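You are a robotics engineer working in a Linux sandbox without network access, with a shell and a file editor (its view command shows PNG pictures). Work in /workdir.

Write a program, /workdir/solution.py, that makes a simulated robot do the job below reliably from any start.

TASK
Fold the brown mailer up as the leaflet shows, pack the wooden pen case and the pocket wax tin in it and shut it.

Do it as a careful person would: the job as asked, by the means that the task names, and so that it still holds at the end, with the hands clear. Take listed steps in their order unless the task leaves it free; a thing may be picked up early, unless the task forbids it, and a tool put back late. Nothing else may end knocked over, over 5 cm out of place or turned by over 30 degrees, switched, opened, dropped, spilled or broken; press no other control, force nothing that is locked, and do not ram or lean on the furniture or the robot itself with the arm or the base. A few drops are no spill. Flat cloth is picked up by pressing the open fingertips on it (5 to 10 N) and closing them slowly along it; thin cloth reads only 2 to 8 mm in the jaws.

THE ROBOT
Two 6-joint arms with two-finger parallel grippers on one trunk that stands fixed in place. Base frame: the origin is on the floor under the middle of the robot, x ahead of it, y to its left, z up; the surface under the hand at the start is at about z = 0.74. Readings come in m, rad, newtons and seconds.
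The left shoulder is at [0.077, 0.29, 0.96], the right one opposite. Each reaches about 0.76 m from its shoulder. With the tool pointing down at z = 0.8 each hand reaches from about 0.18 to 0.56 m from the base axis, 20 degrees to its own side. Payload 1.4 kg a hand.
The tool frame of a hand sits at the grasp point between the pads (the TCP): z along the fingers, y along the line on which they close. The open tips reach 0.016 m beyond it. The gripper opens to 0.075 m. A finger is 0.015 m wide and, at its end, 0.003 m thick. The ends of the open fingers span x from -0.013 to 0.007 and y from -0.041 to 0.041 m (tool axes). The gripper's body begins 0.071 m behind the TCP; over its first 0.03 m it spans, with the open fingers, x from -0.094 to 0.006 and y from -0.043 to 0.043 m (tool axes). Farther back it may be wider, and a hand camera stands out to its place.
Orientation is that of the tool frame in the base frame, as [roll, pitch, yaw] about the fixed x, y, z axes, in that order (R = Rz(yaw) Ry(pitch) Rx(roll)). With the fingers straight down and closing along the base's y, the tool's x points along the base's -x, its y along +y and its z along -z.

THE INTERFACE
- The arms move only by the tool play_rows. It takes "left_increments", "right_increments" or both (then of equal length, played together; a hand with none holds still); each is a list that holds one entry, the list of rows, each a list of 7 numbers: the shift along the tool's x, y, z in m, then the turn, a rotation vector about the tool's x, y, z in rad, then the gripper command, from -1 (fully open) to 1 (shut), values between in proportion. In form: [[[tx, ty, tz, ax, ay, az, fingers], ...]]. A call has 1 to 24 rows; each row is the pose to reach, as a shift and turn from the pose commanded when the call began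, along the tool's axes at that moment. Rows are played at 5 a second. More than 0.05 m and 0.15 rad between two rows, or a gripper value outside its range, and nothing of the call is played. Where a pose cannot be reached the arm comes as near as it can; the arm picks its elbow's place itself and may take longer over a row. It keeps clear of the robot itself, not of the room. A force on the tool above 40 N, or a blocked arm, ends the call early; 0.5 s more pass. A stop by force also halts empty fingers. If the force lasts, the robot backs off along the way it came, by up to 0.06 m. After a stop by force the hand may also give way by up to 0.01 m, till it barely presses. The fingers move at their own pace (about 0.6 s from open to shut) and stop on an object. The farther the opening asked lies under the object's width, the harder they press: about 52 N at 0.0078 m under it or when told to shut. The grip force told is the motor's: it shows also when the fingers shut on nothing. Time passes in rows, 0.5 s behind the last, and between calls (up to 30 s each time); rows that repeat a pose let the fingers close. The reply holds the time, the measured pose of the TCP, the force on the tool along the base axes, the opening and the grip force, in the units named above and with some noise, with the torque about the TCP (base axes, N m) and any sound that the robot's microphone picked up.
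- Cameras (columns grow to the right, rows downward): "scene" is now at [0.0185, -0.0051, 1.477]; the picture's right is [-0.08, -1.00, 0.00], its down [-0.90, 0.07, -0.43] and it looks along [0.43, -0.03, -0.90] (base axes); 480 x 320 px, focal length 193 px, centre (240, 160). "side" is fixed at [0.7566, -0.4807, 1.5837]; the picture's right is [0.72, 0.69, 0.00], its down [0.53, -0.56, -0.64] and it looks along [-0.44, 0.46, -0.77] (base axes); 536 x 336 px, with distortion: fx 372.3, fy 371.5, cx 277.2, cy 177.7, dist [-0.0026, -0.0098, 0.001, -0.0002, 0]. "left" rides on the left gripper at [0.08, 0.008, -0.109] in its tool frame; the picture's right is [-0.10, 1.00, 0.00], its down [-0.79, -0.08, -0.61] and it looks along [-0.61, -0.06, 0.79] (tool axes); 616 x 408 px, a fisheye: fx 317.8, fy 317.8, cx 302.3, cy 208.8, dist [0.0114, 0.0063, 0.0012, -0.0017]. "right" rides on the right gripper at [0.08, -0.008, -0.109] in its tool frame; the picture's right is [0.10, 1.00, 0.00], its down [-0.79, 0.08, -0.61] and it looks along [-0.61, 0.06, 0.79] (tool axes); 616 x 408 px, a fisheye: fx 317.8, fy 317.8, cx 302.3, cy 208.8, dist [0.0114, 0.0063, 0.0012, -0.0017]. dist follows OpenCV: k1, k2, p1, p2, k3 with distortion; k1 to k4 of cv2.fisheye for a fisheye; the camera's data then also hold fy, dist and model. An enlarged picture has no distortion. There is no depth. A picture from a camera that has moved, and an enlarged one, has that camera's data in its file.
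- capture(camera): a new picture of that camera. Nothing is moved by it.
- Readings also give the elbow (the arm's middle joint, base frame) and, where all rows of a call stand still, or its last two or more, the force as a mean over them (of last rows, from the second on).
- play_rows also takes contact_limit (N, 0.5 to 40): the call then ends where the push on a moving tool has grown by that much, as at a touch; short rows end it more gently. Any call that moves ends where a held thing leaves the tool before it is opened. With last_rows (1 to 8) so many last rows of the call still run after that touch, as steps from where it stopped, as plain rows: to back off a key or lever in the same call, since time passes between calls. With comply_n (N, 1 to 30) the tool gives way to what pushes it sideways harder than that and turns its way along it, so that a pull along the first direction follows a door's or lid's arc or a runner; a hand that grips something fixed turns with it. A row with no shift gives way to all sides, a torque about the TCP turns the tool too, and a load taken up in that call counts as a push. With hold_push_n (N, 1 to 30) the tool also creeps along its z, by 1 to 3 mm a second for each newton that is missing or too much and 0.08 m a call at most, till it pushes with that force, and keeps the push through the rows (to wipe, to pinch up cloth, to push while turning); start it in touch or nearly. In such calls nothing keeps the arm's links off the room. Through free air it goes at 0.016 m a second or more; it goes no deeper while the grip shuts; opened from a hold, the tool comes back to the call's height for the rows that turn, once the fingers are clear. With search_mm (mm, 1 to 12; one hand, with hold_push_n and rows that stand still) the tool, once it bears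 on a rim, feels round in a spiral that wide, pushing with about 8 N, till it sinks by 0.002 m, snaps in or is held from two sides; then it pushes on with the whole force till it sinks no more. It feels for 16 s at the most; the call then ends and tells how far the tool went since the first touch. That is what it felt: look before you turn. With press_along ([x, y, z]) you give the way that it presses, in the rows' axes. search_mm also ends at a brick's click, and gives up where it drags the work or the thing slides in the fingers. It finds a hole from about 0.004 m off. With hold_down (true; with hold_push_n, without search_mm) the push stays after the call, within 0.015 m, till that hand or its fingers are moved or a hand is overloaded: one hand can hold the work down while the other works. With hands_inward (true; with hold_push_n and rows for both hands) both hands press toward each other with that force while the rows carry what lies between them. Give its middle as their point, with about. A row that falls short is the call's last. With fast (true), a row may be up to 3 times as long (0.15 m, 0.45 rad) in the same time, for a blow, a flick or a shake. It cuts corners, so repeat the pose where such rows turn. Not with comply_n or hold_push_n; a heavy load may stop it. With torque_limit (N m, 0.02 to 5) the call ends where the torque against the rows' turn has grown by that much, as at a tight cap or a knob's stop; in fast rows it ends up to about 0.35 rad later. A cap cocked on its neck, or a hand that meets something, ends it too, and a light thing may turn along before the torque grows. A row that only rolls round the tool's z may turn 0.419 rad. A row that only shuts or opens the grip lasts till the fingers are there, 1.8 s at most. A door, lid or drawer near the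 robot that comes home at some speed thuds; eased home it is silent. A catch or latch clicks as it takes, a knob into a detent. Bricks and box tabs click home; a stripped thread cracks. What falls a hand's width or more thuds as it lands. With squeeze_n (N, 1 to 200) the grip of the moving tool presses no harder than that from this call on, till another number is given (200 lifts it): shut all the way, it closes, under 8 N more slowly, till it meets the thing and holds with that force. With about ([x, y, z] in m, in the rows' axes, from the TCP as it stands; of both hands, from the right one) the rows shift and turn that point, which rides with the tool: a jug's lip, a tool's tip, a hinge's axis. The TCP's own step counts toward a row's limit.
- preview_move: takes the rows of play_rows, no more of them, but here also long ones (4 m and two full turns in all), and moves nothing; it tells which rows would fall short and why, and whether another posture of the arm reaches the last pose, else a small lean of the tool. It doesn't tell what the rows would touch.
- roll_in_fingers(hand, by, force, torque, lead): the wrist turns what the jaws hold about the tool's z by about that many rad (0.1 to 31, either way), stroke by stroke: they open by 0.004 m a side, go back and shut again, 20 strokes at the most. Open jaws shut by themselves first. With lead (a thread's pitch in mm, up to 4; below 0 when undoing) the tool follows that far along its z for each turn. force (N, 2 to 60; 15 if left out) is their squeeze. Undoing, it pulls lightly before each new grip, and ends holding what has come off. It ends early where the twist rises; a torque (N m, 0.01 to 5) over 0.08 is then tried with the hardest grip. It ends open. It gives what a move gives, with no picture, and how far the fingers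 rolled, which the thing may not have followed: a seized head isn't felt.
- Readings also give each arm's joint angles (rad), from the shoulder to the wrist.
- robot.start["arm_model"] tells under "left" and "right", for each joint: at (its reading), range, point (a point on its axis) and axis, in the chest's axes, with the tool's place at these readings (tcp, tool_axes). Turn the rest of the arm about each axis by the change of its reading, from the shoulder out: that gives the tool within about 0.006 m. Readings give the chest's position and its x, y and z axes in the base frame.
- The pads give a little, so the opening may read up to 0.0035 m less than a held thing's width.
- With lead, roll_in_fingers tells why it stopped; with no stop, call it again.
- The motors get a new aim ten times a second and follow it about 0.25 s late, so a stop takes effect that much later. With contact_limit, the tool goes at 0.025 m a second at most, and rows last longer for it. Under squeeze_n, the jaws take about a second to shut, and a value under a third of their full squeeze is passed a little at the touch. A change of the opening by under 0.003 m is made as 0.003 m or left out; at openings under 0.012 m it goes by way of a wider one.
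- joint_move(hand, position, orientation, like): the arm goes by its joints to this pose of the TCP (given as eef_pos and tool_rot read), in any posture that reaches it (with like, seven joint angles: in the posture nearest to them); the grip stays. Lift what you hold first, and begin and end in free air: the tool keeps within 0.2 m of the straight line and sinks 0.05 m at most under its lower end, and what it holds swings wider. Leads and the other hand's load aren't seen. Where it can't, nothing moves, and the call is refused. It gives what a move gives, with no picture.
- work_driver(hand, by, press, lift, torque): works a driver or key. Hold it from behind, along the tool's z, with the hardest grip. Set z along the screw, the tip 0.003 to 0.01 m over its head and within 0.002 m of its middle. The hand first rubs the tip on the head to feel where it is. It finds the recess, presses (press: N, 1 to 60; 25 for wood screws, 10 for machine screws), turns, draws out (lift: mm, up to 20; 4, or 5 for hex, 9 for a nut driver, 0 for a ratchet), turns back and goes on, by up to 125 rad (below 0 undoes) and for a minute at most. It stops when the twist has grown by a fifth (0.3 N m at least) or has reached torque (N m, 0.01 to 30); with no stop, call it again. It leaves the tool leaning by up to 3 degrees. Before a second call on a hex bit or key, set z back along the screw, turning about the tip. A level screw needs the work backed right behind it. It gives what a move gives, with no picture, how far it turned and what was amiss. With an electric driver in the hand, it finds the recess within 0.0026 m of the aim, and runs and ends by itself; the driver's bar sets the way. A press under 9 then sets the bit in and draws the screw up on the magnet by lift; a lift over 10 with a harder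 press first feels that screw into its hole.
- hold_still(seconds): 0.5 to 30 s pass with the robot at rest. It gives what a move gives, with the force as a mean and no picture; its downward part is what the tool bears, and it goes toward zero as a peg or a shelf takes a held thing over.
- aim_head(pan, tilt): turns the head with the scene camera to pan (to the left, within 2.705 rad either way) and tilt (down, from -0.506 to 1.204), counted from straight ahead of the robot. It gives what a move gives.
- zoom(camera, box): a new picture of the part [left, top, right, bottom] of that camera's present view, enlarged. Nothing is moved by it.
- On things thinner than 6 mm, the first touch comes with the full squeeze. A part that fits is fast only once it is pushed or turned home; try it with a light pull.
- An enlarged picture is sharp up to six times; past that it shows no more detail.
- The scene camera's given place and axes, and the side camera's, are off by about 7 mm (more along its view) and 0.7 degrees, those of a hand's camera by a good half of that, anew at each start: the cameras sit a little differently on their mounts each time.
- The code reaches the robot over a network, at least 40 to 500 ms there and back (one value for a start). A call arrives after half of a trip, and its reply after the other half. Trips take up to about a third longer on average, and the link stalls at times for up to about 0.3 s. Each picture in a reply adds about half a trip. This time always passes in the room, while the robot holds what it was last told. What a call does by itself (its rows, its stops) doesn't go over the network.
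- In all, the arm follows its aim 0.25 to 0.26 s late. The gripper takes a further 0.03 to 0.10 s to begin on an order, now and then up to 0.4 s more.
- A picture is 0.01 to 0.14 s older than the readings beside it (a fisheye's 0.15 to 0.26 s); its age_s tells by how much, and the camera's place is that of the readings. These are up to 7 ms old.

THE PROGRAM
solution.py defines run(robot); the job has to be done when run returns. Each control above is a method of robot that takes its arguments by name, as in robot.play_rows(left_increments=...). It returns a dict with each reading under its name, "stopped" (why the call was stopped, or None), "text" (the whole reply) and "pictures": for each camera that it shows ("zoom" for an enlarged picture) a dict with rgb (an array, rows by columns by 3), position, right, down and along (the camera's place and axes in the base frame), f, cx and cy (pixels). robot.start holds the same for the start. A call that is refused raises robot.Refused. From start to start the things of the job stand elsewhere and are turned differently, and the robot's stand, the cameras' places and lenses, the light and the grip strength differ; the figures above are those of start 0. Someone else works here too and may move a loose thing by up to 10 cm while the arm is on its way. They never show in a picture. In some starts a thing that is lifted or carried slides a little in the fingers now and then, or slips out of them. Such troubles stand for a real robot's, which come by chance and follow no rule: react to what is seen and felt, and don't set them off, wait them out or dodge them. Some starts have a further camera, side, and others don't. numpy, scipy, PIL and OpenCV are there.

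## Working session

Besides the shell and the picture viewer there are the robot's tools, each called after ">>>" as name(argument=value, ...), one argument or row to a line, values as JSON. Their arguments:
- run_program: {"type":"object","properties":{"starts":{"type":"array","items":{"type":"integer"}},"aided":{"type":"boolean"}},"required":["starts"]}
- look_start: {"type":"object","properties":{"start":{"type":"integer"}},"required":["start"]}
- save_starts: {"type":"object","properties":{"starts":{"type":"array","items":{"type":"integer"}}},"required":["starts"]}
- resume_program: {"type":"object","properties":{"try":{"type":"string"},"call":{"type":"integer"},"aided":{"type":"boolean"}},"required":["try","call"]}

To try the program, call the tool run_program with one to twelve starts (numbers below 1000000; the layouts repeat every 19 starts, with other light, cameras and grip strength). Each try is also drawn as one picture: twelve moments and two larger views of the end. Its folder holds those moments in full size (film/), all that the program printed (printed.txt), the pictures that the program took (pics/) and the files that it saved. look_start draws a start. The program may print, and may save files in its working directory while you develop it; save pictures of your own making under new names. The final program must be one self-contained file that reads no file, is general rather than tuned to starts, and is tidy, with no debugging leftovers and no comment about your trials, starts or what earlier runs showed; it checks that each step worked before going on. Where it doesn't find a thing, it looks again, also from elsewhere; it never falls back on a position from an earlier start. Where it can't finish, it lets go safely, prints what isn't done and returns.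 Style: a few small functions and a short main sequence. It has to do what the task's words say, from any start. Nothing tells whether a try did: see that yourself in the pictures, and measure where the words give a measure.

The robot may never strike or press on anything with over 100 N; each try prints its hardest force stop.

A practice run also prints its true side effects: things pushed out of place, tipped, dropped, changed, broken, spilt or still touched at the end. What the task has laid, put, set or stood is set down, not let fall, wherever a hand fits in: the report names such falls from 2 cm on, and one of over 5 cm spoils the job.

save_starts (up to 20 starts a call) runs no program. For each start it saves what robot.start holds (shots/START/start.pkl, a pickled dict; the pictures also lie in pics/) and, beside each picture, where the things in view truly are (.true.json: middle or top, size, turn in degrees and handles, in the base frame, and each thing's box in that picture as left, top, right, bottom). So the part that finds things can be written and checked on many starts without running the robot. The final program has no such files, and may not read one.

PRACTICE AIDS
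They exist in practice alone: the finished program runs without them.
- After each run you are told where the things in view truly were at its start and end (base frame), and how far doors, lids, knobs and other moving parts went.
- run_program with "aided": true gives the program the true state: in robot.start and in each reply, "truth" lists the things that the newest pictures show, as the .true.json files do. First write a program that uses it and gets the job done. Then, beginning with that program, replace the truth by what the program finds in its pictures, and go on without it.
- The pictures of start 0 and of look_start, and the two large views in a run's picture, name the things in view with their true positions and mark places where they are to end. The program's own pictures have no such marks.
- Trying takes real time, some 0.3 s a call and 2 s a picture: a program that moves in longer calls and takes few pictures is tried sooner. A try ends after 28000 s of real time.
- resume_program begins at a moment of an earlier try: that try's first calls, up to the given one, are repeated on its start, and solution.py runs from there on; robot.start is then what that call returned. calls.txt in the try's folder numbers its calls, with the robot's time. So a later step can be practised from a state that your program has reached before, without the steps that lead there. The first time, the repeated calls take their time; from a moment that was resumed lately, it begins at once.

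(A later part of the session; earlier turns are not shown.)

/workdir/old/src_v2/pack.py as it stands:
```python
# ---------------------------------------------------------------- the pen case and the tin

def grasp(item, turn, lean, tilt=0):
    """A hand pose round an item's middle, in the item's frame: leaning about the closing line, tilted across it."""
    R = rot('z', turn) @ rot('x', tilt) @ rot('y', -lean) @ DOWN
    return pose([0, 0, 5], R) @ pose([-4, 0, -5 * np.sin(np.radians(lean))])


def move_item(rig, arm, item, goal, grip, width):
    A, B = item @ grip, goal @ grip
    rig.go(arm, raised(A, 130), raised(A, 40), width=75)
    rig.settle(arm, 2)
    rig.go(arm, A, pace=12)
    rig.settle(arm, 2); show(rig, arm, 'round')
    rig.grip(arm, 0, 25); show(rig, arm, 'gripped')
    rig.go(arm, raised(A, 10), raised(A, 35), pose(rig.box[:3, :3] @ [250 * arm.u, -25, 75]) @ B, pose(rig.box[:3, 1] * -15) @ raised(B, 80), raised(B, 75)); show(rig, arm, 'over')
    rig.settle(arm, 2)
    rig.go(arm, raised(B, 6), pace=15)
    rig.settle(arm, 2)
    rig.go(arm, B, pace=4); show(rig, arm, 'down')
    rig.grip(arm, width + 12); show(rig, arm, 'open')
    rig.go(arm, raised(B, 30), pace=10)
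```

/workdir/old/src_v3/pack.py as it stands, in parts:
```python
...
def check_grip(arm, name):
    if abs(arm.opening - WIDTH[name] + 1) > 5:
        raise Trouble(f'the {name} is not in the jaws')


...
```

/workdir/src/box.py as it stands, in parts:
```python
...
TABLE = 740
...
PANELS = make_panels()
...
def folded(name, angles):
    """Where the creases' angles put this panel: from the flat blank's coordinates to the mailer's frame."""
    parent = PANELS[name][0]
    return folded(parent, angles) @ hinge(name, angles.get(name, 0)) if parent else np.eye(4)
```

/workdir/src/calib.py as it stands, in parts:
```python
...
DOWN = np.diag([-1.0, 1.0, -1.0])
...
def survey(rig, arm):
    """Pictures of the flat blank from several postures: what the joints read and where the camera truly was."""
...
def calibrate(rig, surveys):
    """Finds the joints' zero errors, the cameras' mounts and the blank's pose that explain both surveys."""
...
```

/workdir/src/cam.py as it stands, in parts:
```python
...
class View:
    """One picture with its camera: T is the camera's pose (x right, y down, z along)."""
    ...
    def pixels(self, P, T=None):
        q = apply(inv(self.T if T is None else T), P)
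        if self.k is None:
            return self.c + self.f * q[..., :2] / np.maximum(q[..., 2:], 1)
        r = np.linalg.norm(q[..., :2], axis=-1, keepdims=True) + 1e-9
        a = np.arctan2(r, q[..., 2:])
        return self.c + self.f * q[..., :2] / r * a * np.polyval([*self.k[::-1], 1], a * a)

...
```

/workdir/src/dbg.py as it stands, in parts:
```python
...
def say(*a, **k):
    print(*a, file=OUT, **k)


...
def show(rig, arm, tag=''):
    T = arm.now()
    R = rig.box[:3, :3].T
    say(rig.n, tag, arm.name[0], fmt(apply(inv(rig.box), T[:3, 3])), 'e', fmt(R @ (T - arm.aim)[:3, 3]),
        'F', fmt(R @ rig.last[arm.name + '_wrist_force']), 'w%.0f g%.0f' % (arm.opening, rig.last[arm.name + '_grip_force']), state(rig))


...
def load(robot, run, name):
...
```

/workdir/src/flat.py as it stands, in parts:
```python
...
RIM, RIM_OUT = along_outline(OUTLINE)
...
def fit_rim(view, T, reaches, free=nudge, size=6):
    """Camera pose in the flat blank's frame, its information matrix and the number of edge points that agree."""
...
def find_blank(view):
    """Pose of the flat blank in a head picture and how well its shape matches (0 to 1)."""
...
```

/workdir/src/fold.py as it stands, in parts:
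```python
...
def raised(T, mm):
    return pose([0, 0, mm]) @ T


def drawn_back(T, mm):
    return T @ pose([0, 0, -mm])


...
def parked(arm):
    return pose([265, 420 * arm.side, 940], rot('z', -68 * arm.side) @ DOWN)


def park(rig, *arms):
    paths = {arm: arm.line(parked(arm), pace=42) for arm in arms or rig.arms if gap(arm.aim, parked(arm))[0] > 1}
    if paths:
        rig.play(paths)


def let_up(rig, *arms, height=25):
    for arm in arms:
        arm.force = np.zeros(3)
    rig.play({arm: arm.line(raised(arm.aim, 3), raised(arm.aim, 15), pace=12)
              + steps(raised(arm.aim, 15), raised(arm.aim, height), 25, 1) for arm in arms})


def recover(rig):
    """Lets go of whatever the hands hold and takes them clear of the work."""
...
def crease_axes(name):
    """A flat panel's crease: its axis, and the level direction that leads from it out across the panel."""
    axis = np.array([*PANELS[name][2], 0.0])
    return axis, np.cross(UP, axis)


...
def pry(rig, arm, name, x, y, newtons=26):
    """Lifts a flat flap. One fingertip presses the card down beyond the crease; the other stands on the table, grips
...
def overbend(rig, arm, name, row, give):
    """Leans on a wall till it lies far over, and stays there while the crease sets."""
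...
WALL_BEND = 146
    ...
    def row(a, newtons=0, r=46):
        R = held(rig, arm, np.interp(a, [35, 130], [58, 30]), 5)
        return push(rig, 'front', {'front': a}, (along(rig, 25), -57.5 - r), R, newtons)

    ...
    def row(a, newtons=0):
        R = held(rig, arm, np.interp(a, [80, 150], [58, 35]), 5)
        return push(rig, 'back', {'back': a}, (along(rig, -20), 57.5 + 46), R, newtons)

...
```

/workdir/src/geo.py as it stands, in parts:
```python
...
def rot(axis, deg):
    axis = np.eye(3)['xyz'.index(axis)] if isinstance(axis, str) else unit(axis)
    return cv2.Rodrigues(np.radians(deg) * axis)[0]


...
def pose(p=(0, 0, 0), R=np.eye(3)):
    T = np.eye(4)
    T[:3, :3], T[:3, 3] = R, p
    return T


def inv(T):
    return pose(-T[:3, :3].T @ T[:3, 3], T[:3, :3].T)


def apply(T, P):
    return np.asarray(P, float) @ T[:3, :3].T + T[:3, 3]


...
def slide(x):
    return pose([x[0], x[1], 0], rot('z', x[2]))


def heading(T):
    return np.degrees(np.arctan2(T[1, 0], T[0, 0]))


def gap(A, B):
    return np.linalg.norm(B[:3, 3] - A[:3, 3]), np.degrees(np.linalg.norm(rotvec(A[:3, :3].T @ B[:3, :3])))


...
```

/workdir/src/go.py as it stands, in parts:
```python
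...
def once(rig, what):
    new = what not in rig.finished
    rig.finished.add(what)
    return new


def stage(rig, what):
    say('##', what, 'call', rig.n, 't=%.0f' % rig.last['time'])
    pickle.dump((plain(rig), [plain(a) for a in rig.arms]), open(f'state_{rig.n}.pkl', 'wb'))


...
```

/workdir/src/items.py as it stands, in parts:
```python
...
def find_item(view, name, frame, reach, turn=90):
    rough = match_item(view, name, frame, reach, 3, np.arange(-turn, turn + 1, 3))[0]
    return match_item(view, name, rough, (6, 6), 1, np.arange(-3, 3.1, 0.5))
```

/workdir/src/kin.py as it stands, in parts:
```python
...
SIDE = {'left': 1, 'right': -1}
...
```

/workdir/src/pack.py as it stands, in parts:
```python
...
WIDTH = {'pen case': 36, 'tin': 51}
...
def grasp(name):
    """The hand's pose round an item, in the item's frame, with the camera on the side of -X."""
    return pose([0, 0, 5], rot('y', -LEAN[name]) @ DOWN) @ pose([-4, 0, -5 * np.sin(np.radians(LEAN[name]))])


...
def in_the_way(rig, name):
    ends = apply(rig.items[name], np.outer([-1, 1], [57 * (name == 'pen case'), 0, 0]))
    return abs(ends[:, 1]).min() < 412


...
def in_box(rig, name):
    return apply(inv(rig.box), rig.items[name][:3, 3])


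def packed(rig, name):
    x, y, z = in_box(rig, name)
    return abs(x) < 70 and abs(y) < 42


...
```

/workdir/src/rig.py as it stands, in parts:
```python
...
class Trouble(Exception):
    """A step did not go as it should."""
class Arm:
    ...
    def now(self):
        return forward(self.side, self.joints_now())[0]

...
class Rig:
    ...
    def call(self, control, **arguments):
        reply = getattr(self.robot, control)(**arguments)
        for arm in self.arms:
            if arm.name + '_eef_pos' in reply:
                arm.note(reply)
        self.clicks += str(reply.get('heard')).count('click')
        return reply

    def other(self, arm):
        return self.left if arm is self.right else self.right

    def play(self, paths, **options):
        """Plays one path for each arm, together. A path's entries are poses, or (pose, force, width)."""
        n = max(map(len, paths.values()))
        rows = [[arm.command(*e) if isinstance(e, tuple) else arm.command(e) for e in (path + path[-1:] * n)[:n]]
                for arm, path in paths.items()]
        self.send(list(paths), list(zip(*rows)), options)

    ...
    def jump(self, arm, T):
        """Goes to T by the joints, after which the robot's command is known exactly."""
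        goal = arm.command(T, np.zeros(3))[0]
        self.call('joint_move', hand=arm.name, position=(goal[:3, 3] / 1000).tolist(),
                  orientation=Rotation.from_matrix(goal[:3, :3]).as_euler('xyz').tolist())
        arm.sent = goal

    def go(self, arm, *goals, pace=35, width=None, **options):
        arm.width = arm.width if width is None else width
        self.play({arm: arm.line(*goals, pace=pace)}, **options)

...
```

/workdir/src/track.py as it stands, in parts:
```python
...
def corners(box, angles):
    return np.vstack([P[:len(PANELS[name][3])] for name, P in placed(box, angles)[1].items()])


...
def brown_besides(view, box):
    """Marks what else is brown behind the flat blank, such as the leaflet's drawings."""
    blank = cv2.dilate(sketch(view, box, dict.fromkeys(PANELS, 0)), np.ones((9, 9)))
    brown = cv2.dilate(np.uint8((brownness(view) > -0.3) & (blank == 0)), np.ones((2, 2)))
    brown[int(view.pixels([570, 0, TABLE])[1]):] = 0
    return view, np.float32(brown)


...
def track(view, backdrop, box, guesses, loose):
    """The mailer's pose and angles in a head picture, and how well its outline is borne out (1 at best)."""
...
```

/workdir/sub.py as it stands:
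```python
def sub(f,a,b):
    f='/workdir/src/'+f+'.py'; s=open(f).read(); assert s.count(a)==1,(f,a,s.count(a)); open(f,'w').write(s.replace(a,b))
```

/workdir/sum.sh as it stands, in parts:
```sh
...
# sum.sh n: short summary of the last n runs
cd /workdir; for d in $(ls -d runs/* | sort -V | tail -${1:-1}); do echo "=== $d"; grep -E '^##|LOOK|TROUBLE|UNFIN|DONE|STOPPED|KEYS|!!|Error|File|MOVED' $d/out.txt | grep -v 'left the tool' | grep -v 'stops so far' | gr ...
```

```bash
cd /workdir && cat > chk2.py <<'E'
import pickle,glob,numpy as np,re
for d in sorted(glob.glob('runs/0[67]*')):
    try: L=pickle.load(open(d+'/log.pkl','rb'))
    except Exception as e: continue
    A=[e for e in L if 'brown mailer' in e['things']]
    if not A or A[0]['n']>12: continue
    B=[e for e in A if 'box0' in e['extra']]
    if not B: continue
    a,b=A[0]['things']['brown mailer'],B[0]['things']['brown mailer']
    m=np.hypot(*(np.array(a['centre'][:2])-b['centre'][:2]))*1000
    print(d[5:],'%.0f'%m,end='; ')
E
python3 chk2.py; echo; for r in 077_start1 077_start7 077_start10; do grep -E '^##|LOOK' runs/$r/out.txt | sed -E 's/ t=[0-9]+//; s/## (the )?//; s/ call / @/; s/^[0-9]+ LOOK */ ->/' | tr '\n' ' '; echo; done; cat dev.py; sed -n 1,40p ti.py
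```

```text
060_start2 0; 060_start3 0; 060_start9 0; 063_start0 0; 063_start2 0; 063_start5 0; 063_start9 0; 069_start12 0; 069_start16 0; 069_start2 0; 069_start5 0; 069_start9 0; 077_start0 0; 077_start1 0; 077_start10 0; 077_start3 0; 077_start4 0; 077_start7 0; 
 ->box+0,+0,+0  ->box+0,+0,+0 setting the tin aside @51  ->box+0,+0,+0 moving @74  ->box+2,+8,+13 moving @92  ->box-34,+21,+21 moving @110  ->box-8,+4,+5 lifting the tuck @127  ->box-1,+1,-0 lifting the front wall @148  ->box-0,-1,-0 front wall @166  ->box+4,+1,-0 back wall @197  ->front=71 back~46 lid=1 box+2,-10,-3 back wall @219  ->box+0,+0,-0 moving @246  ->front=86 box+2,+3,+1 moving @260  ->front~86 box-1,+5,+0 left ears @272  ->box+0,+0,+0 right ears @303  ->box+0,+0,+0 left side wall @335  ->box-2,+2,+0 left side wall @350  ->box-1,+0,+0 left side wall @391  ->box+0,+0,+0 right side wall @405  ->box+4,+1,+0 right side wall @418  ->lt=93 box+1,+4,-1 right side wall @451  ->box+0,+0,+0  ->box+0,+0,+0 packing the pen case @468  ->lid~-13 tuck~18 box+3,+3,+2 making room for the tin @501  ->box-2,+8,-1  ->box+0,+0,+0 packing the tin @520  ->box+0,+0,+0 tuck @549  ->box-2,+3,-1 left wing @575  ->box-1,+4,+1 moving @610  ->box-2,+3,+0 right wing @623  ->box+0,+3,+0 shutting the lid @657  ->box-0,-8,-4 
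 ->box+0,-0,-0 setting the pen case aside @45  ->box+0,+0,-0  ->box+0,+0,-0 setting the tin aside @79  ->box+0,+0,-0 moving @102  ->box+1,+4,+15 moving @120  ->box-4,+4,+6 moving @138  ->box+2,+4,+4 lifting the tuck @156  ->box-1,+5,-1 lifting the tuck @177  ->box+0,+3,+0 lifting the front wall @195  ->box+1,-0,+1 front wall @213  ->box+4,-0,-1 back wall @240  ->box-1,+0,+0 moving @271  ->front=86 box+2,+0,+0 moving @285  ->front~86 box-4,+2,+0 left ears @297  ->box+0,+0,-0 right ears @325  ->box+0,+0,-0 left side wall @354  ->box+0,+3,-0 left side wall @370  ->box-3,-1,-0 left side wall @414  ->box+0,+0,-0 right side wall @428  ->box-1,+3,+1 right side wall @444  ->box+0,+3,+1 right side wall @479  ->box+0,+0,-0  ->box+0,+0,-0 packing the pen case @496  ->lid~-14 tuck~18 box+3,+4,+2 making room for the tin @526  ->box-3,+12,-2  ->box+0,+0,-0 packing the tin @547  ->box+0,+0,-0 tuck @580  ->rt=88 box-1,+2,-1 moving @608  ->box-2,+3,+0 left wing @621  ->lid~-22 box-5,+2,-0 left wing @657  ->box+0,+0,-0 right wing @680  ->rw=46 lid~-19 box-5,-11,+4 right wing @699  ->box+0,+1,+1 shutting the lid @723  ->box-1,-4,-2 
 ->box+0,+0,-0 setting the pen case aside @47  ->box+0,+0,-0  ->box+0,+0,-0 setting the tin aside @78  ->box+0,+0,-0 moving @101  ->box-21,+6,-23 moving @120  ->box-6,+2,-7 moving @137  ->box+0,+3,-3 lifting the tuck @154  ->box+1,+3,-0 lifting the front wall @175  ->box+0,-1,-0 front wall @196  ->box-6,+2,-0 back wall @226  ->box+0,+0,-0 moving @255  ->front=86 box-3,+3,-0 moving @271  ->front~86 back~77 box-10,+9,-23 left ears @285  ->box+0,+0,+0 right ears @315  ->box+0,+1,+0 left side wall @347  ->box-4,+3,+0 left side wall @363  ->li=106 box-1,+0,+0 left side wall @405  ->box-1,+0,+0 right side wall @418  ->box-1,+4,+1 right side wall @434  ->lt=93 box+1,+5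,+2 right side wall @473  ->box+0,+0,+0  ->box+0,+0,+0 packing the pen case @490  ->lid~-14 tuck~17 box+0,+0,+0 making room for the tin @518  ->box-2,+7,-2  ->box+0,+0,+0 packing the tin @539  ->box+1,-0,+0 tuck @575  ->rt=88 box-4,+3,-1 left wing @606  ->box-1,+3,+0 moving @640  ->box-4,+2,-0 right wing @653  ->box+0,+2,+0 shutting the lid @688  ->box+3,-7,-2 
import sys,json,glob,pickle,os,time
for f in ('geo','kin','cam','box','flat'): exec(open(f'/workdir/src/{f}.py').read())
np.set_printoptions(precision=1,suppress=True,linewidth=200)
def loadpic(p):
    p=p.replace('.png','')
    d=json.load(open(p+'.json')); d['rgb']=cv2.imread(p+'.png')[:,:,::-1].copy(); return d
for f in ('rig','calib','fold'): exec(open(f'/workdir/src/{f}.py').read())
class FakeArm:
    def __init__(s,name): s.name,s.side,s.u=name,SIDE[name],-SIDE[name]
L,R=FakeArm('left'),FakeArm('right')
def BOX(x,y=0,yaw=-90): return pose([x,y,TABLE],rot('z',yaw))
exec(open('ti0.py').read().split("if __name__=='__main__':\n  g")[0])
exec(open('src/items.py').read()); exec(open('src/pack.py').read())
def err(T,U,name):
    d=inv(U)@T; return '%3.0f,%3.0f'%(d[0,3],d[1,3])+(',%2.0f'%((heading(d)+90)%180-90) if name!='tin' else '')
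def handview(e):
    n=e['kw']['camera']; v=View(e['pictures'][n]); a=e['arms'][n=='right']; now=forward(a['side'],joints(a['side'],a['read'])+a['zero'])[0]
    v.T=now@inv(a['read'])@v.T@a['mount']; return v,now,a
if __name__=='__main__':
  for run in sys.argv[2:]:
    L=pickle.load(open(f'runs/{run}/log.pkl','rb')); out=[]; seen=set()
    L=[e for e in L if 'box0' in e['extra']]
    for e in L:
        cam=e['kw']['camera']
        if sys.argv[1]=='s' and cam=='scene' and e['control']=='capture':
            v=View(e['pictures']['scene'])
            for name in TOPS:
                U=true_item(e,name); key=(name,*(U[:2,3]//8))
                if key in seen or abs((inv(truebox(e))@U)[:2,3]).max()<60: continue
                seen.add(key); T,s=find_item(v,name,pose([430,0,TABLE]),(310,640))
                out.append('%s %.2f %s'%(name[0],s,'ok' if gap(T,U)[0]<28 else 'BAD@%d found %s true %s'%(e['n'],T[:2,3],U[:2,3])))
        if sys.argv[1]=='b' and cam=='scene' and e['control']=='zoom' and e['tr'].get('right outer',0)>80 and e['tr']['lid']<20:
            v=View(e['pictures']['zoom'])
            for name in TOPS:
                U=true_item(e,name); B=truebox(e); key=(name,*((inv(B)@U)[:2,3]//12))
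                if key in seen: continue
                seen.add(key); T,s=find_item(v,name,B@pose([0,0,3]),(70,45),40)
                out.append('%s %.2f %s'%(name[0],s,err(T,U,name) if abs((inv(B)@U)[:2,3]).max()<60 else 'absent'))
        if sys.argv[1]=='h' and cam!='scene' and e['control']=='capture':
            v,now,a=handview(e); name=min(TOPS,key=lambda n:gap(true_item(e,n),now)[0]); U=true_item(e,name)
            if a['opening']>70: T,s=find_item(v,name,pose([*now[:2,3],TABLE],rot('z',heading(U))),(120,120),40); out.append('%s %.2f %s'%(name[0],s,err(T,pose(U[:3,3],T[:3,:3]) if name=='tin' else U,name)))
            else: F=now@inv(grasp(name)); T,s=find_item(v,name,F,(25,9),6); out.append('IN%s %.2f %s'%(name[0],s,err(T,F,name)))
    print(run[4:],' | '.join(out),flush=True)
```

```bash
cd /workdir && cat > chk3.py <<'E'
import pickle,sys
for r in sys.argv[1:]:
    L=pickle.load(open(f'runs/{r}/log.pkl','rb')); last={}
    print(r,end=': ')
    for e in L:
        if e['control']=='zoom' and e['kw']['camera']=='scene':
            ch={k:v for k,v in e['tr'].items() if abs(v-last.get(k,0))>1.9}; last.update(ch)
            if ch: print('[%d]'%e['n'],*['%s%.0f'%(''.join(w[0] for w in k.split()) if ' ' in k else k,v) for k,v in ch.items()],end=' ')
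    print()
E
python3 chk3.py 077_start1 077_start7 077_start10 069_start12 069_start16
```

```text
077_start1: [146] tuck18 [164] front15 [195] lfe-13 rfe-13 front86 [217] front71 back46 tuck20 [244] back81 lbe-7 rbe-7 lid-12 tuck15 [258] front86 back77 [301] lfe86 front77 back65 lbe86 [333] rfe89 front74 rbe88 [348] lo14 front87 [389] li102 lfe90 lt78 lo90 back83 lbe90 lid-9 [403] li85 lt95 back88 [416] ro14 front90 [449] lt93 ri98 rt81 ro90 [462] ri90 rt89 [499] lid-13 tuck18 [573] back90 lid-19 tuck65 [608] lw101 [655] rw101 [676] lid92 tuck88 
077_start7: [175] tuck4 [193] tuck20 [211] front15 [238] lfe-13 front86 rfe-13 [269] front74 lbe-8 rbe-8 back81 lid-12 tuck16 [283] front86 back77 [323] lfe86 front77 lbe86 back67 [352] front75 rbe90 rfe88 back64 [368] lo14 front87 [412] lfe90 li106 lt72 lo90 lbe90 back83 lid-10 [426] li92 lt88 back87 [442] front90 ro14 [477] ri102 rt77 ro90 [490] ri91 rt89 back89 [524] lid-14 tuck18 [606] lid-20 tuck66 [655] lid-22 lw81 [678] lw103 [697] rw46 lid-19 [721] rw101 lid-21 [744] lid92 tuck88 
077_start10: [173] tuck19 [194] front14 [224] rfe-13 front86 lfe-13 [253] lbe-10 front73 rbe-10 back82 lid-12 tuck15 [269] front86 back78 [313] lbe84 front75 back68 lfe87 [345] rfe86 rbe89 back66 [361] lo14 front87 [403] li106 lt73 lbe90 lo90 back84 lfe90 lid-10 [416] li86 lt94 back88 [432] ro14 front90 [471] ri102 rfe90 rt77 ro90 front87 [484] ri90 rt89 [516] front89 lid-14 tuck17 [604] lid-18 tuck64 [638] lw101 back90 [686] rw101 [708] lid92 tuck88 
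069_start12: [141] tuck16 [159] front15 [184] rfe-13 front86 lfe-13 [211] front74 rbe-8 back82 lbe-8 lid-12 tuck14 [221] front86 back78 [257] front76 back68 lfe86 lbe85 [283] rfe88 front74 rbe87 [297] front87 lo14 [340] rfe81 back83 lfe90 li105 lo90 lt74 lbe90 [351] front89 [365] rfe85 ro14 [407] rfe90 ro90 rt90 ri89 rbe90 back87 [510] lid-20 tuck67 [541] back89 lw101 [570] rw101 [598] lid91 tuck88 
069_start16: [154] tuck19 [167] front18 [193] lfe-16 rfe-16 front87 [232] lid-10 lbe-5 tuck15 back80 rbe-5 front75 [242] back76 front87 [278] lbe87 back66 lfe88 front78 [307] back63 rbe88 rfe88 [321] lo14 front88 [379] lid-8 back81 lo52 lt39 li70 [433] lid-11 lo15 lt33 li61 
```

```bash
cd /workdir && python3 - <<'E'
from sub import sub
sub('track',"PRINT = [(55, 165), (55, 172), (40, 188), (40, 192)]","PRINT = [(61, 161), (61, 169), (44, 187), (44, 191)]")
E
(python3 tt.py e 077_start1 077_start7 069_start12 > my/a.txt 2>&1 &) ; python3 tt.py e 077_start10 069_start16 077_start4 > my/b.txt 2>&1; sleep 20; cat my/a.txt my/b.txt
```

```text
077_start1 head 354 [1.  0.3 4.3] 0.8
   333 -0.6,0.4,0.0 q0.96 back 68/64 lid -22/-12 tuck 24/15 1s
   348 -1.3,0.5,0.2 q0.97 back 71/65 lid -25/-12 tuck 25/15 2s
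   416 0.1,1.0,0.0 q0.94 ro 7/14 1s
   n 26 median [-0.4  0.   0. ] spread [0.9 1.1 0.5]
077_start7 head 360 [-8.8  6.8  5.8] 1.0
   118 0.4,0.0,-0.4 q0.96 front 9/0 1s
   352 0.3,0.1,-0.5 q0.97 back 68/64 lid -24/-12 tuck 26/16 1s
   442 0.6,1.1,-0.9 q0.93 ro 8/14 1s
   678 0.3,0.0,-0.8 q0.98 lw 98/103 1s
   744 -0.4,-0.8,-0.3 q0.95 rw 67/100 2s
077_start10 head 318 [ 6.6 -2.9  9.8] 1.6
   194 0.2,-0.5,-0.7 q0.95 tuck 23/19 1s
   345 0.6,1.4,-0.1 q0.96 back 70/66 lid -24/-12 tuck 25/15 1s
   432 1.1,2.3,-0.5 q0.95 ro 8/14 1s
   n 25 median [ 0.5  1.6 -0.3] spread [0.8 2.  0.5]
069_start16 head 359 [-20.1  -3.    6.5] 1.9
   167 -0.8,-0.7,0.3 q0.96 front 26/18 0s
   203 0.3,-0.5,0.2 q0.97 tuck 24/19 1s
   278 -0.4,-0.1,-0.4 q0.96 back 70/66 lid -20/-10 tuck 24/15 1s
   307 -1.1,0.2,-0.5 q0.96 back 69/63 lid -24/-10 tuck 25/15 1s
   321 -0.8,0.6,-0.2 q0.96 back 71/65 lid -23/-10 tuck 24/15 2s
   379 -0.7,0.9,-0.2 q0.90 li 44/110 1s
   n 16 median [-0.7  0.   0.1] spread [1.  0.8 0.6]
077_start4 head 299 [ 4.  -0.7  1.3] 2.0
   n 1 median [ 0.   0.5 -0. ] spread [0. 0. 0.]
```

```bash
cd /workdir && cp -r src old/src_v5 && cat > src/look.py <<'E'
# ---------------------------------------------------------------- looking

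def head_view(rig, P=None, rim=12):
    """A new head picture: all of it, or enlarged round these points."""
    if P is None:
        view = View(rig.call('capture', camera='scene')['pictures']['scene'])
    else:
        uv, size = rig.scene.pixels(P), np.array(rig.scene.rgb.shape[1::-1])
        low, high = uv.min(0) - rim, uv.max(0) + rim
        half = size / 2 * np.clip(max((high - low) / size), 1 / 6, 0.98)
        middle = np.clip((low + high) / 2, half, size - half)
        box = [int(v) for v in (*(middle - half), *(middle + half))]
        view = View(rig.call('zoom', camera='scene', box=box)['pictures']['zoom'])
    view.T = view.T @ rig.head
    return view


def hand_view(rig, arm):
    view = View(rig.call('capture', camera=arm.name)['pictures'][arm.name])
    view.T = arm.now() @ inv(arm.read) @ view.T @ arm.mount
    return view


def look_for_blank(rig):
    """Finds the flat blank with the head, which turns elsewhere if it isn't seen straight ahead."""
    for pan, tilt in ((0, 1.1), (0, 0.95), (0.4, 1.1), (-0.4, 1.1)):
        rig.call('aim_head', pan=pan, tilt=tilt)
        rig.scene = head_view(rig)
        box, score = find_blank(rig.scene); say('blank %.2f' % score)
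        if score > 0.45:
            return box
    raise Unfinished('finding the mailer')


def start_up(rig):
    """Finds the blank, and uses it as the target on which both hands and the head are calibrated."""
    for arm in rig.arms:
        rig.go(arm, parked(arm), pace=42)
        rig.jump(arm, parked(arm))
    seen = look_for_blank(rig)
    for _ in range(3):
        rig.box, surveys = seen, [survey(rig, arm) for arm in rig.arms]
        seen = look_for_blank(rig)
        if gap(seen, rig.box)[0] < 6 and min(len(shots) for shots, _ in surveys) > 2:
            break
    else:
        raise Unfinished('measuring the mailer')
    calibrate(rig, surveys)
    for arm in rig.arms:
        rig.jump(arm, parked(arm))
    view = head_view(rig, apply(seen, RIM))
    rig.head = inv(view.T) @ rig.box @ fit_rim(view, inv(seen) @ view.T, (12, 6, 3, 3))[0]
    rig.scene.T = rig.scene.T @ rig.head
    rig.backdrop = brown_besides(rig.scene, rig.box); started(rig)


def guesses(rig):
    """The angles that a step should have left, those from before it, and those of a side that has sprung back out."""
    found = [rig.angles] + [rig.seen] * (max(abs(rig.seen[name] - rig.angles[name]) for name in PANELS) > 8)
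    return found + [{**rig.angles, end + ' outer': 52, end + ' top': 45, end + ' inner': 64}
                    for end in SIDE if end + ' outer' in rig.loose and rig.angles[end + ' outer'] > 80]


def observe(rig, box, tried, loose, rim):
    view = head_view(rig, np.vstack([corners(box, angles) for angles in tried]), rim)
    fit, box, angles = track(view, rig.backdrop, box, tried, loose)
    if rim > 12 or not view.inside(view.pixels(corners(box, angles))).all():
        return track(head_view(rig, corners(box, angles)), rig.backdrop, box, [angles], loose)
    return fit, box, angles


def look(rig):
    """Brings the mailer's pose and angles up to date; looks wider and assumes less while they don't fit."""
    best = observe(rig, rig.box, guesses(rig), rig.loose, 12)
    for turn, loose in ((0, rig.loose), (70, rig.loose), (-70, rig.loose), (0, set(PANELS) - {'floor'})):
        if best[0] < 0.8:
            say('poor fit %.2f' % best[0])
            best = max(best, observe(rig, rig.box @ slide([0, 0, turn]), guesses(rig), loose, 45), key=lambda seen: seen[0])
    looked(rig, *best)
    if best[0] < 0.6:
        raise Unfinished('finding the mailer again')
    rig.box, rig.seen = best[1:]
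    for end in SIDE:
        if rig.seen[end + ' outer'] > 80:
            rig.seen.update({end + ' outer': 90, end + ' top': 90, end + ' inner': 90})
    rig.angles.update(rig.seen)


def sightings(rig, name):
    """Likely poses of an item, with their scores: in the box, on the table, and then as the hands see the table."""
    if rig.latched:
        inside = rig.box @ pose([0, 0, 3])
        yield find_item(head_view(rig, corners(rig.box, rig.angles)), name, inside, (70, 45), 40)
    table = pose([430, 0, TABLE]), (310, 640)
    rough = find_item(head_view(rig), name, *table)[0]
    yield find_item(head_view(rig, apply(rough, [[0, 0, 0]]), 35), name, rough, (24, 24), 15)
    for arm in sorted(rig.arms, key=lambda arm: -arm.side * rough[1, 3]):
        for x, y in ((400, 470), (440, 300), (280, 300)):
            rig.go(arm, pose([x, y * arm.side, 980], DOWN), pace=42)
            view = hand_view(rig, arm)
            park(rig, arm)
            yield find_item(view, name, *table)


def look_for(rig, name):
    for item, score in sightings(rig, name):
        found(rig, name, item, score)
        if score > 0.68:
            rig.items[name] = item
            return item
    raise Unfinished(f'finding the {name}')


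def look_closely(rig, arm, name, item):
    """An item's pose as seen from the hand that hovers over it."""
    seen, score = find_item(hand_view(rig, arm), name, item, (120, 120), 39); found(rig, name, seen, score)
    if score < 0.55 or gap(seen, item)[0] > 25 or gap(seen, item)[1] > 15:
        raise Trouble(f'the {name} is no longer where it was')
    return seen


def look_in_hand(rig, arm, name):
    """The hand's pose in the frame of the item that it holds."""
    check_grip(arm, WIDTH[name], name)
    seen, score = find_item(hand_view(rig, arm), name, arm.now() @ inv(grasp(name)), (25, 9), 6); found(rig, name, seen, score)
    return inv(seen) @ arm.now() if score > 0.5 else grasp(name)
E
cat > src/main.py <<'E'
# ---------------------------------------------------------------- the job

def attempt(rig, what, act, *arguments):
    stage(rig, what)
    try:
        act(rig, *arguments)
        park(rig)
        for arm in rig.arms:
            rig.jump(arm, parked(arm))
    except (Trouble, rig.robot.Refused) as trouble:
        say('TROUBLE', trouble)
        recover(rig)
    look(rig)


def bring(rig):
    """Slides the mailer to the place where it is worked on, if it isn't there."""
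    for _ in range(8):
        distance, angle = gap(rig.box, rig.box if rig.goal is None else rig.goal)
        if distance < 16 + 12 * bool(rig.latched) and angle < 6 + 3 * bool(rig.latched) or rig.angles['lid'] > 10:
            return
        attempt(rig, 'moving', carry if rig.angles['front'] > 40 else drag)
    raise Unfinished('moving the mailer into reach')


def until(rig, what, done, act, *arguments, tries=5):
    """Repeats a step, with a new look after each attempt, till it is seen to be done."""
    for _ in range(tries):
        if done():
            return
        bring(rig)
        attempt(rig, what, act, *arguments)
    if not done():
        raise Unfinished(what)


def clear_table(rig):
    for name in WIDTH:
        until(rig, f'setting the {name} aside', lambda: not in_the_way(rig, name), set_aside, name)


def raise_wall(rig, arm, wall, flap, act):
    """Raises a long wall. Where that leaves it lying, its flap is pried up anew."""
    for _ in range(5):
        if rig.angles[wall] > 72:
            return
        until(rig, f'lifting the {flap}', lambda: max(rig.angles[flap], rig.angles[wall]) > 9, pry, arm, flap)
        bring(rig)
        attempt(rig, f'the {wall} wall', act, arm)
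        if rig.angles[wall] < 25:
            rig.angles.update({wall: 0, flap: 0})
    raise Unfinished(f'the {wall} wall')


def raise_walls(rig):
    """Turns the blank's lid toward one hand, where both long walls are in reach, and raises them."""
    back = rig.left if abs(heading(rig.box)) < 90 else rig.right
    if once(rig, 'R'):
        x = apply(rig.box, RIM)[:, 0]
        rig.goal = pose([np.clip(x.max() - 240, 345, 395), -70 * back.side, TABLE], rot('z', 90 - 90 * back.side))
        rig.free = np.clip(x.min() + 10, 265, 290), min(x.max() - 60, 500)
    bring(rig)
    rig.loose = {'tuck'}
    until(rig, 'lifting the tuck', lambda: rig.angles['tuck'] > 9, pry, back, 'tuck')
    rig.loose |= {'front'}
    raise_wall(rig, rig.other(back), 'front', 'front', raise_front)
    rig.loose |= {'back', 'lid'}
    raise_wall(rig, back, 'back', 'tuck', raise_back)


def fold_sides(rig):
    """Turns the mailer's front toward the robot, folds the ears in, and then each side wall over them."""
    rig.goal = pose([388, 0, TABLE], rot('z', -90))
    for arm in rig.arms:
        ears = {f'{arm.name} {wall} ear' for wall in ('front', 'back')}
        rig.loose = {'front', 'back'} | ears
        until(rig, f'the {arm.name} ears', lambda: min(rig.angles[ear] for ear in ears) > 76, turn_ears, arm)
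    for arm in rig.arms:
        rig.loose = {'front', 'back'} | {f'{arm.name} {part}' for part in ('outer', 'top', 'inner')}
        until(rig, f'the {arm.name} side wall', lambda: arm.name in rig.latched and rig.angles[arm.name + ' outer'] > 80,
              finish_side, arm, tries=9)
    rig.angles.update(front=89, back=89)
    rig.loose = {'lid', 'tuck'}


def pack_both(rig):
    until(rig, 'packing the pen case', lambda: packed(rig, 'pen case'), pack, 'pen case', tries=6)
    until(rig, 'making room for the tin', lambda: in_box(rig, 'pen case')[1] > 26, push_back, rig.right)
    until(rig, 'packing the tin', lambda: packed(rig, 'tin'), pack, 'tin', tries=6)


def close(rig):
    until(rig, 'the tuck', lambda: rig.angles['tuck'] > 45, crease_tuck, rig.left)
    for arm in rig.arms:
        rig.loose = {'lid', 'tuck', arm.name + ' wing'}
        until(rig, f'the {arm.name} wing', lambda: rig.angles[arm.name + ' wing'] > 86, crease_wing, arm)
    rig.loose = {'lid', 'tuck'}
    until(rig, 'shutting the lid', lambda: rig.angles['lid'] > 80, shut_lid, rig.right, tries=2)


def job(rig):
    for step in (start_up, clear_table, raise_walls, fold_sides, pack_both, close):
        if step.__name__ not in rig.finished: step(rig)
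        rig.finished.add(step.__name__)
E
python3 - <<'E'
from sub import sub
sub('rig','''    """A step did not go as it should."""
''','''    """A step did not go as it should."""


class Unfinished(Exception):
    """A step still fails after several attempts."""
''')
sub('rig','''        self.box, self.angles, self.items = np.eye(4), dict.fromkeys(PANELS, 0.0), {}
        self.head, self.clicks, self.wanted, self.goal = np.eye(4), 0, None, None
        self.loose, self.latched = set(), set()
''','''        self.box, self.angles, self.items = np.eye(4), dict.fromkeys(PANELS, 0.0), {}
        self.head, self.seen, self.clicks, self.goal = np.eye(4), dict(self.angles), 0, None
        self.loose, self.latched = set(), set()
''')
sub('calib','''    arm.view, arm.eye = view, inv(arm.read) @ view.T
''','''    arm.view, arm.eye = view, inv(arm.read) @ view.T
    park(rig, arm)
''')
sub('track','''    """The mailer's pose and angles in a head picture, and how well its outline is borne out (1 at best)."""''','''    """How well the mailer's outline is borne out in a head picture (1 at best), with its pose and angles."""''')
sub('track','''    return box, angles, (card[inner].sum() - card[outer].sum()) / (abs(card[inner | outer]).sum() + 1)''','''    return (card[inner].sum() - card[outer].sum()) / (abs(card[inner | outer]).sum() + 1), box, angles''')
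sub('fold','''def pry(rig, arm, name, x, y, newtons=26):''','''def pry(rig, arm, name, newtons=26):''')
sub('fold','''    axis, out = crease_axes(name)
    R = rot(axis, -3.5)''','''    (axis, out), (x, y) = crease_axes(name), {'tuck': (10, 287), 'front': (30, -119)}[name]
    R = rot(axis, -3.5)''')
sub('fold','''    rig.play({arm: [row(a) for a in np.linspace(WALL_BEND, 55, 12)]}); show(rig, arm, 'out')
    rig.angles[name] = 86
''','''    rig.play({arm: [row(a) for a in np.linspace(WALL_BEND, 55, 12)]}); show(rig, arm, 'out')
''')
sub('fold','''    overbend(rig, arm, 'front', row, 1.2)
''','''    overbend(rig, arm, 'front', row, 1.2)
    rig.angles.update({'front': 86, 'left front ear': -13, 'right front ear': -13})
''')
sub('fold','''    rig.angles['lid'] = -22
''','''    rig.angles.update({'front': 75, 'back': 81, 'lid': -12, 'tuck': 15, 'left back ear': -7, 'right back ear': -7})
''')
sub('fold','''rig.box, rig.angles['front'] = path[-1] @ inv(grip), 89''','''rig.box, rig.angles['front'] = path[-1] @ inv(grip), 87''')
sub('fold','''    rig.go(arm, drawn_back(arm.aim, 70), raised(drawn_back(arm.aim, 70), 70))
''','''    rig.go(arm, drawn_back(arm.aim, 70), raised(drawn_back(arm.aim, 70), 70))
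    rig.angles.update({name: 87, wall: min(rig.angles[wall], 76 if wall == 'front' else 66)})
''')
sub('fold','''    let_up(rig, arm, height=130); show(rig, arm, 'rocked')
''','''    let_up(rig, arm, height=130); show(rig, arm, 'rocked')
    rig.angles.update({'front': 87, arm.name + ' outer': 14})
''')
sub('fold','''    if not second and angles['back'] < 85:''','''    if not second and angles['back'] < 88:''')
sub('fold','''    angles.update({arm.name + ' outer': 90, arm.name + ' top': 80, arm.name + ' inner': 100})''','''    angles.update({'back': 86, arm.name + ' outer': 90, arm.name + ' top': 80, arm.name + ' inner': 100})''')
sub('fold','''    outer = rig.angles[arm.name + ' outer']
    (rock if outer < 8 else fold_side if outer < 80 else press_side)(rig, arm)''','''    edge = apply(folded(arm.name + ' inner', rig.angles), [228.6 * arm.u, 0, 0])
    flat = edge[2] < 16 and abs(edge[0]) > 200
    (rock if flat else fold_side if rig.angles[arm.name + ' outer'] < 80 else press_side)(rig, arm)''')
sub('lid',"rig.angles.update(lid=-20, tuck=62)","rig.angles.update(lid=-20, tuck=65)")
sub('lid',"rig.angles[name] = 96","rig.angles[name] = 100")
sub('pack','''# ---------------------------------------------------------------- the pen case and the tin
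# An item's frame lies under its middle; the pen case's X runs along it.
''','''# ---------------------------------------------------------------- moving the pen case and the tin
''')
sub('pack','''    ends = apply(rig.items[name], np.outer''','''    ends = apply(look_for(rig, name), np.outer''')
sub('pack','''    return apply(inv(rig.box), rig.items[name][:3, 3])''','''    return apply(inv(rig.box), look_for(rig, name)[:3, 3])''')
sub('pack','''    x, y, z = in_box(rig, name)
''','''    x, y, _ = in_box(rig, name)
''')
sub('pack','''    x, y, _ = in_box(rig, 'pen case')
    start''','''    x, y, _ = apply(inv(rig.box), rig.items['pen case'][:3, 3])
    start''')
E
sed -n 28,100p src/pack.py | head -5; grep -n "def sub" -A8 sub.py
```

```text
def pick(rig, arm, name, item):
    rig.go(arm, raised(item @ grasp(name), 130), raised(item @ grasp(name), 55), width=75)
    rig.settle(arm, 2)
    item = look_closely(rig, arm, name, item)
    rig.go(arm, raised(item @ grasp(name), 30), pace=20)
1:def sub(f,a,b):
2-    f='/workdir/src/'+f+'.py'; s=open(f).read(); assert s.count(a)==1,(f,a,s.count(a)); open(f,'w').write(s.replace(a,b))
```

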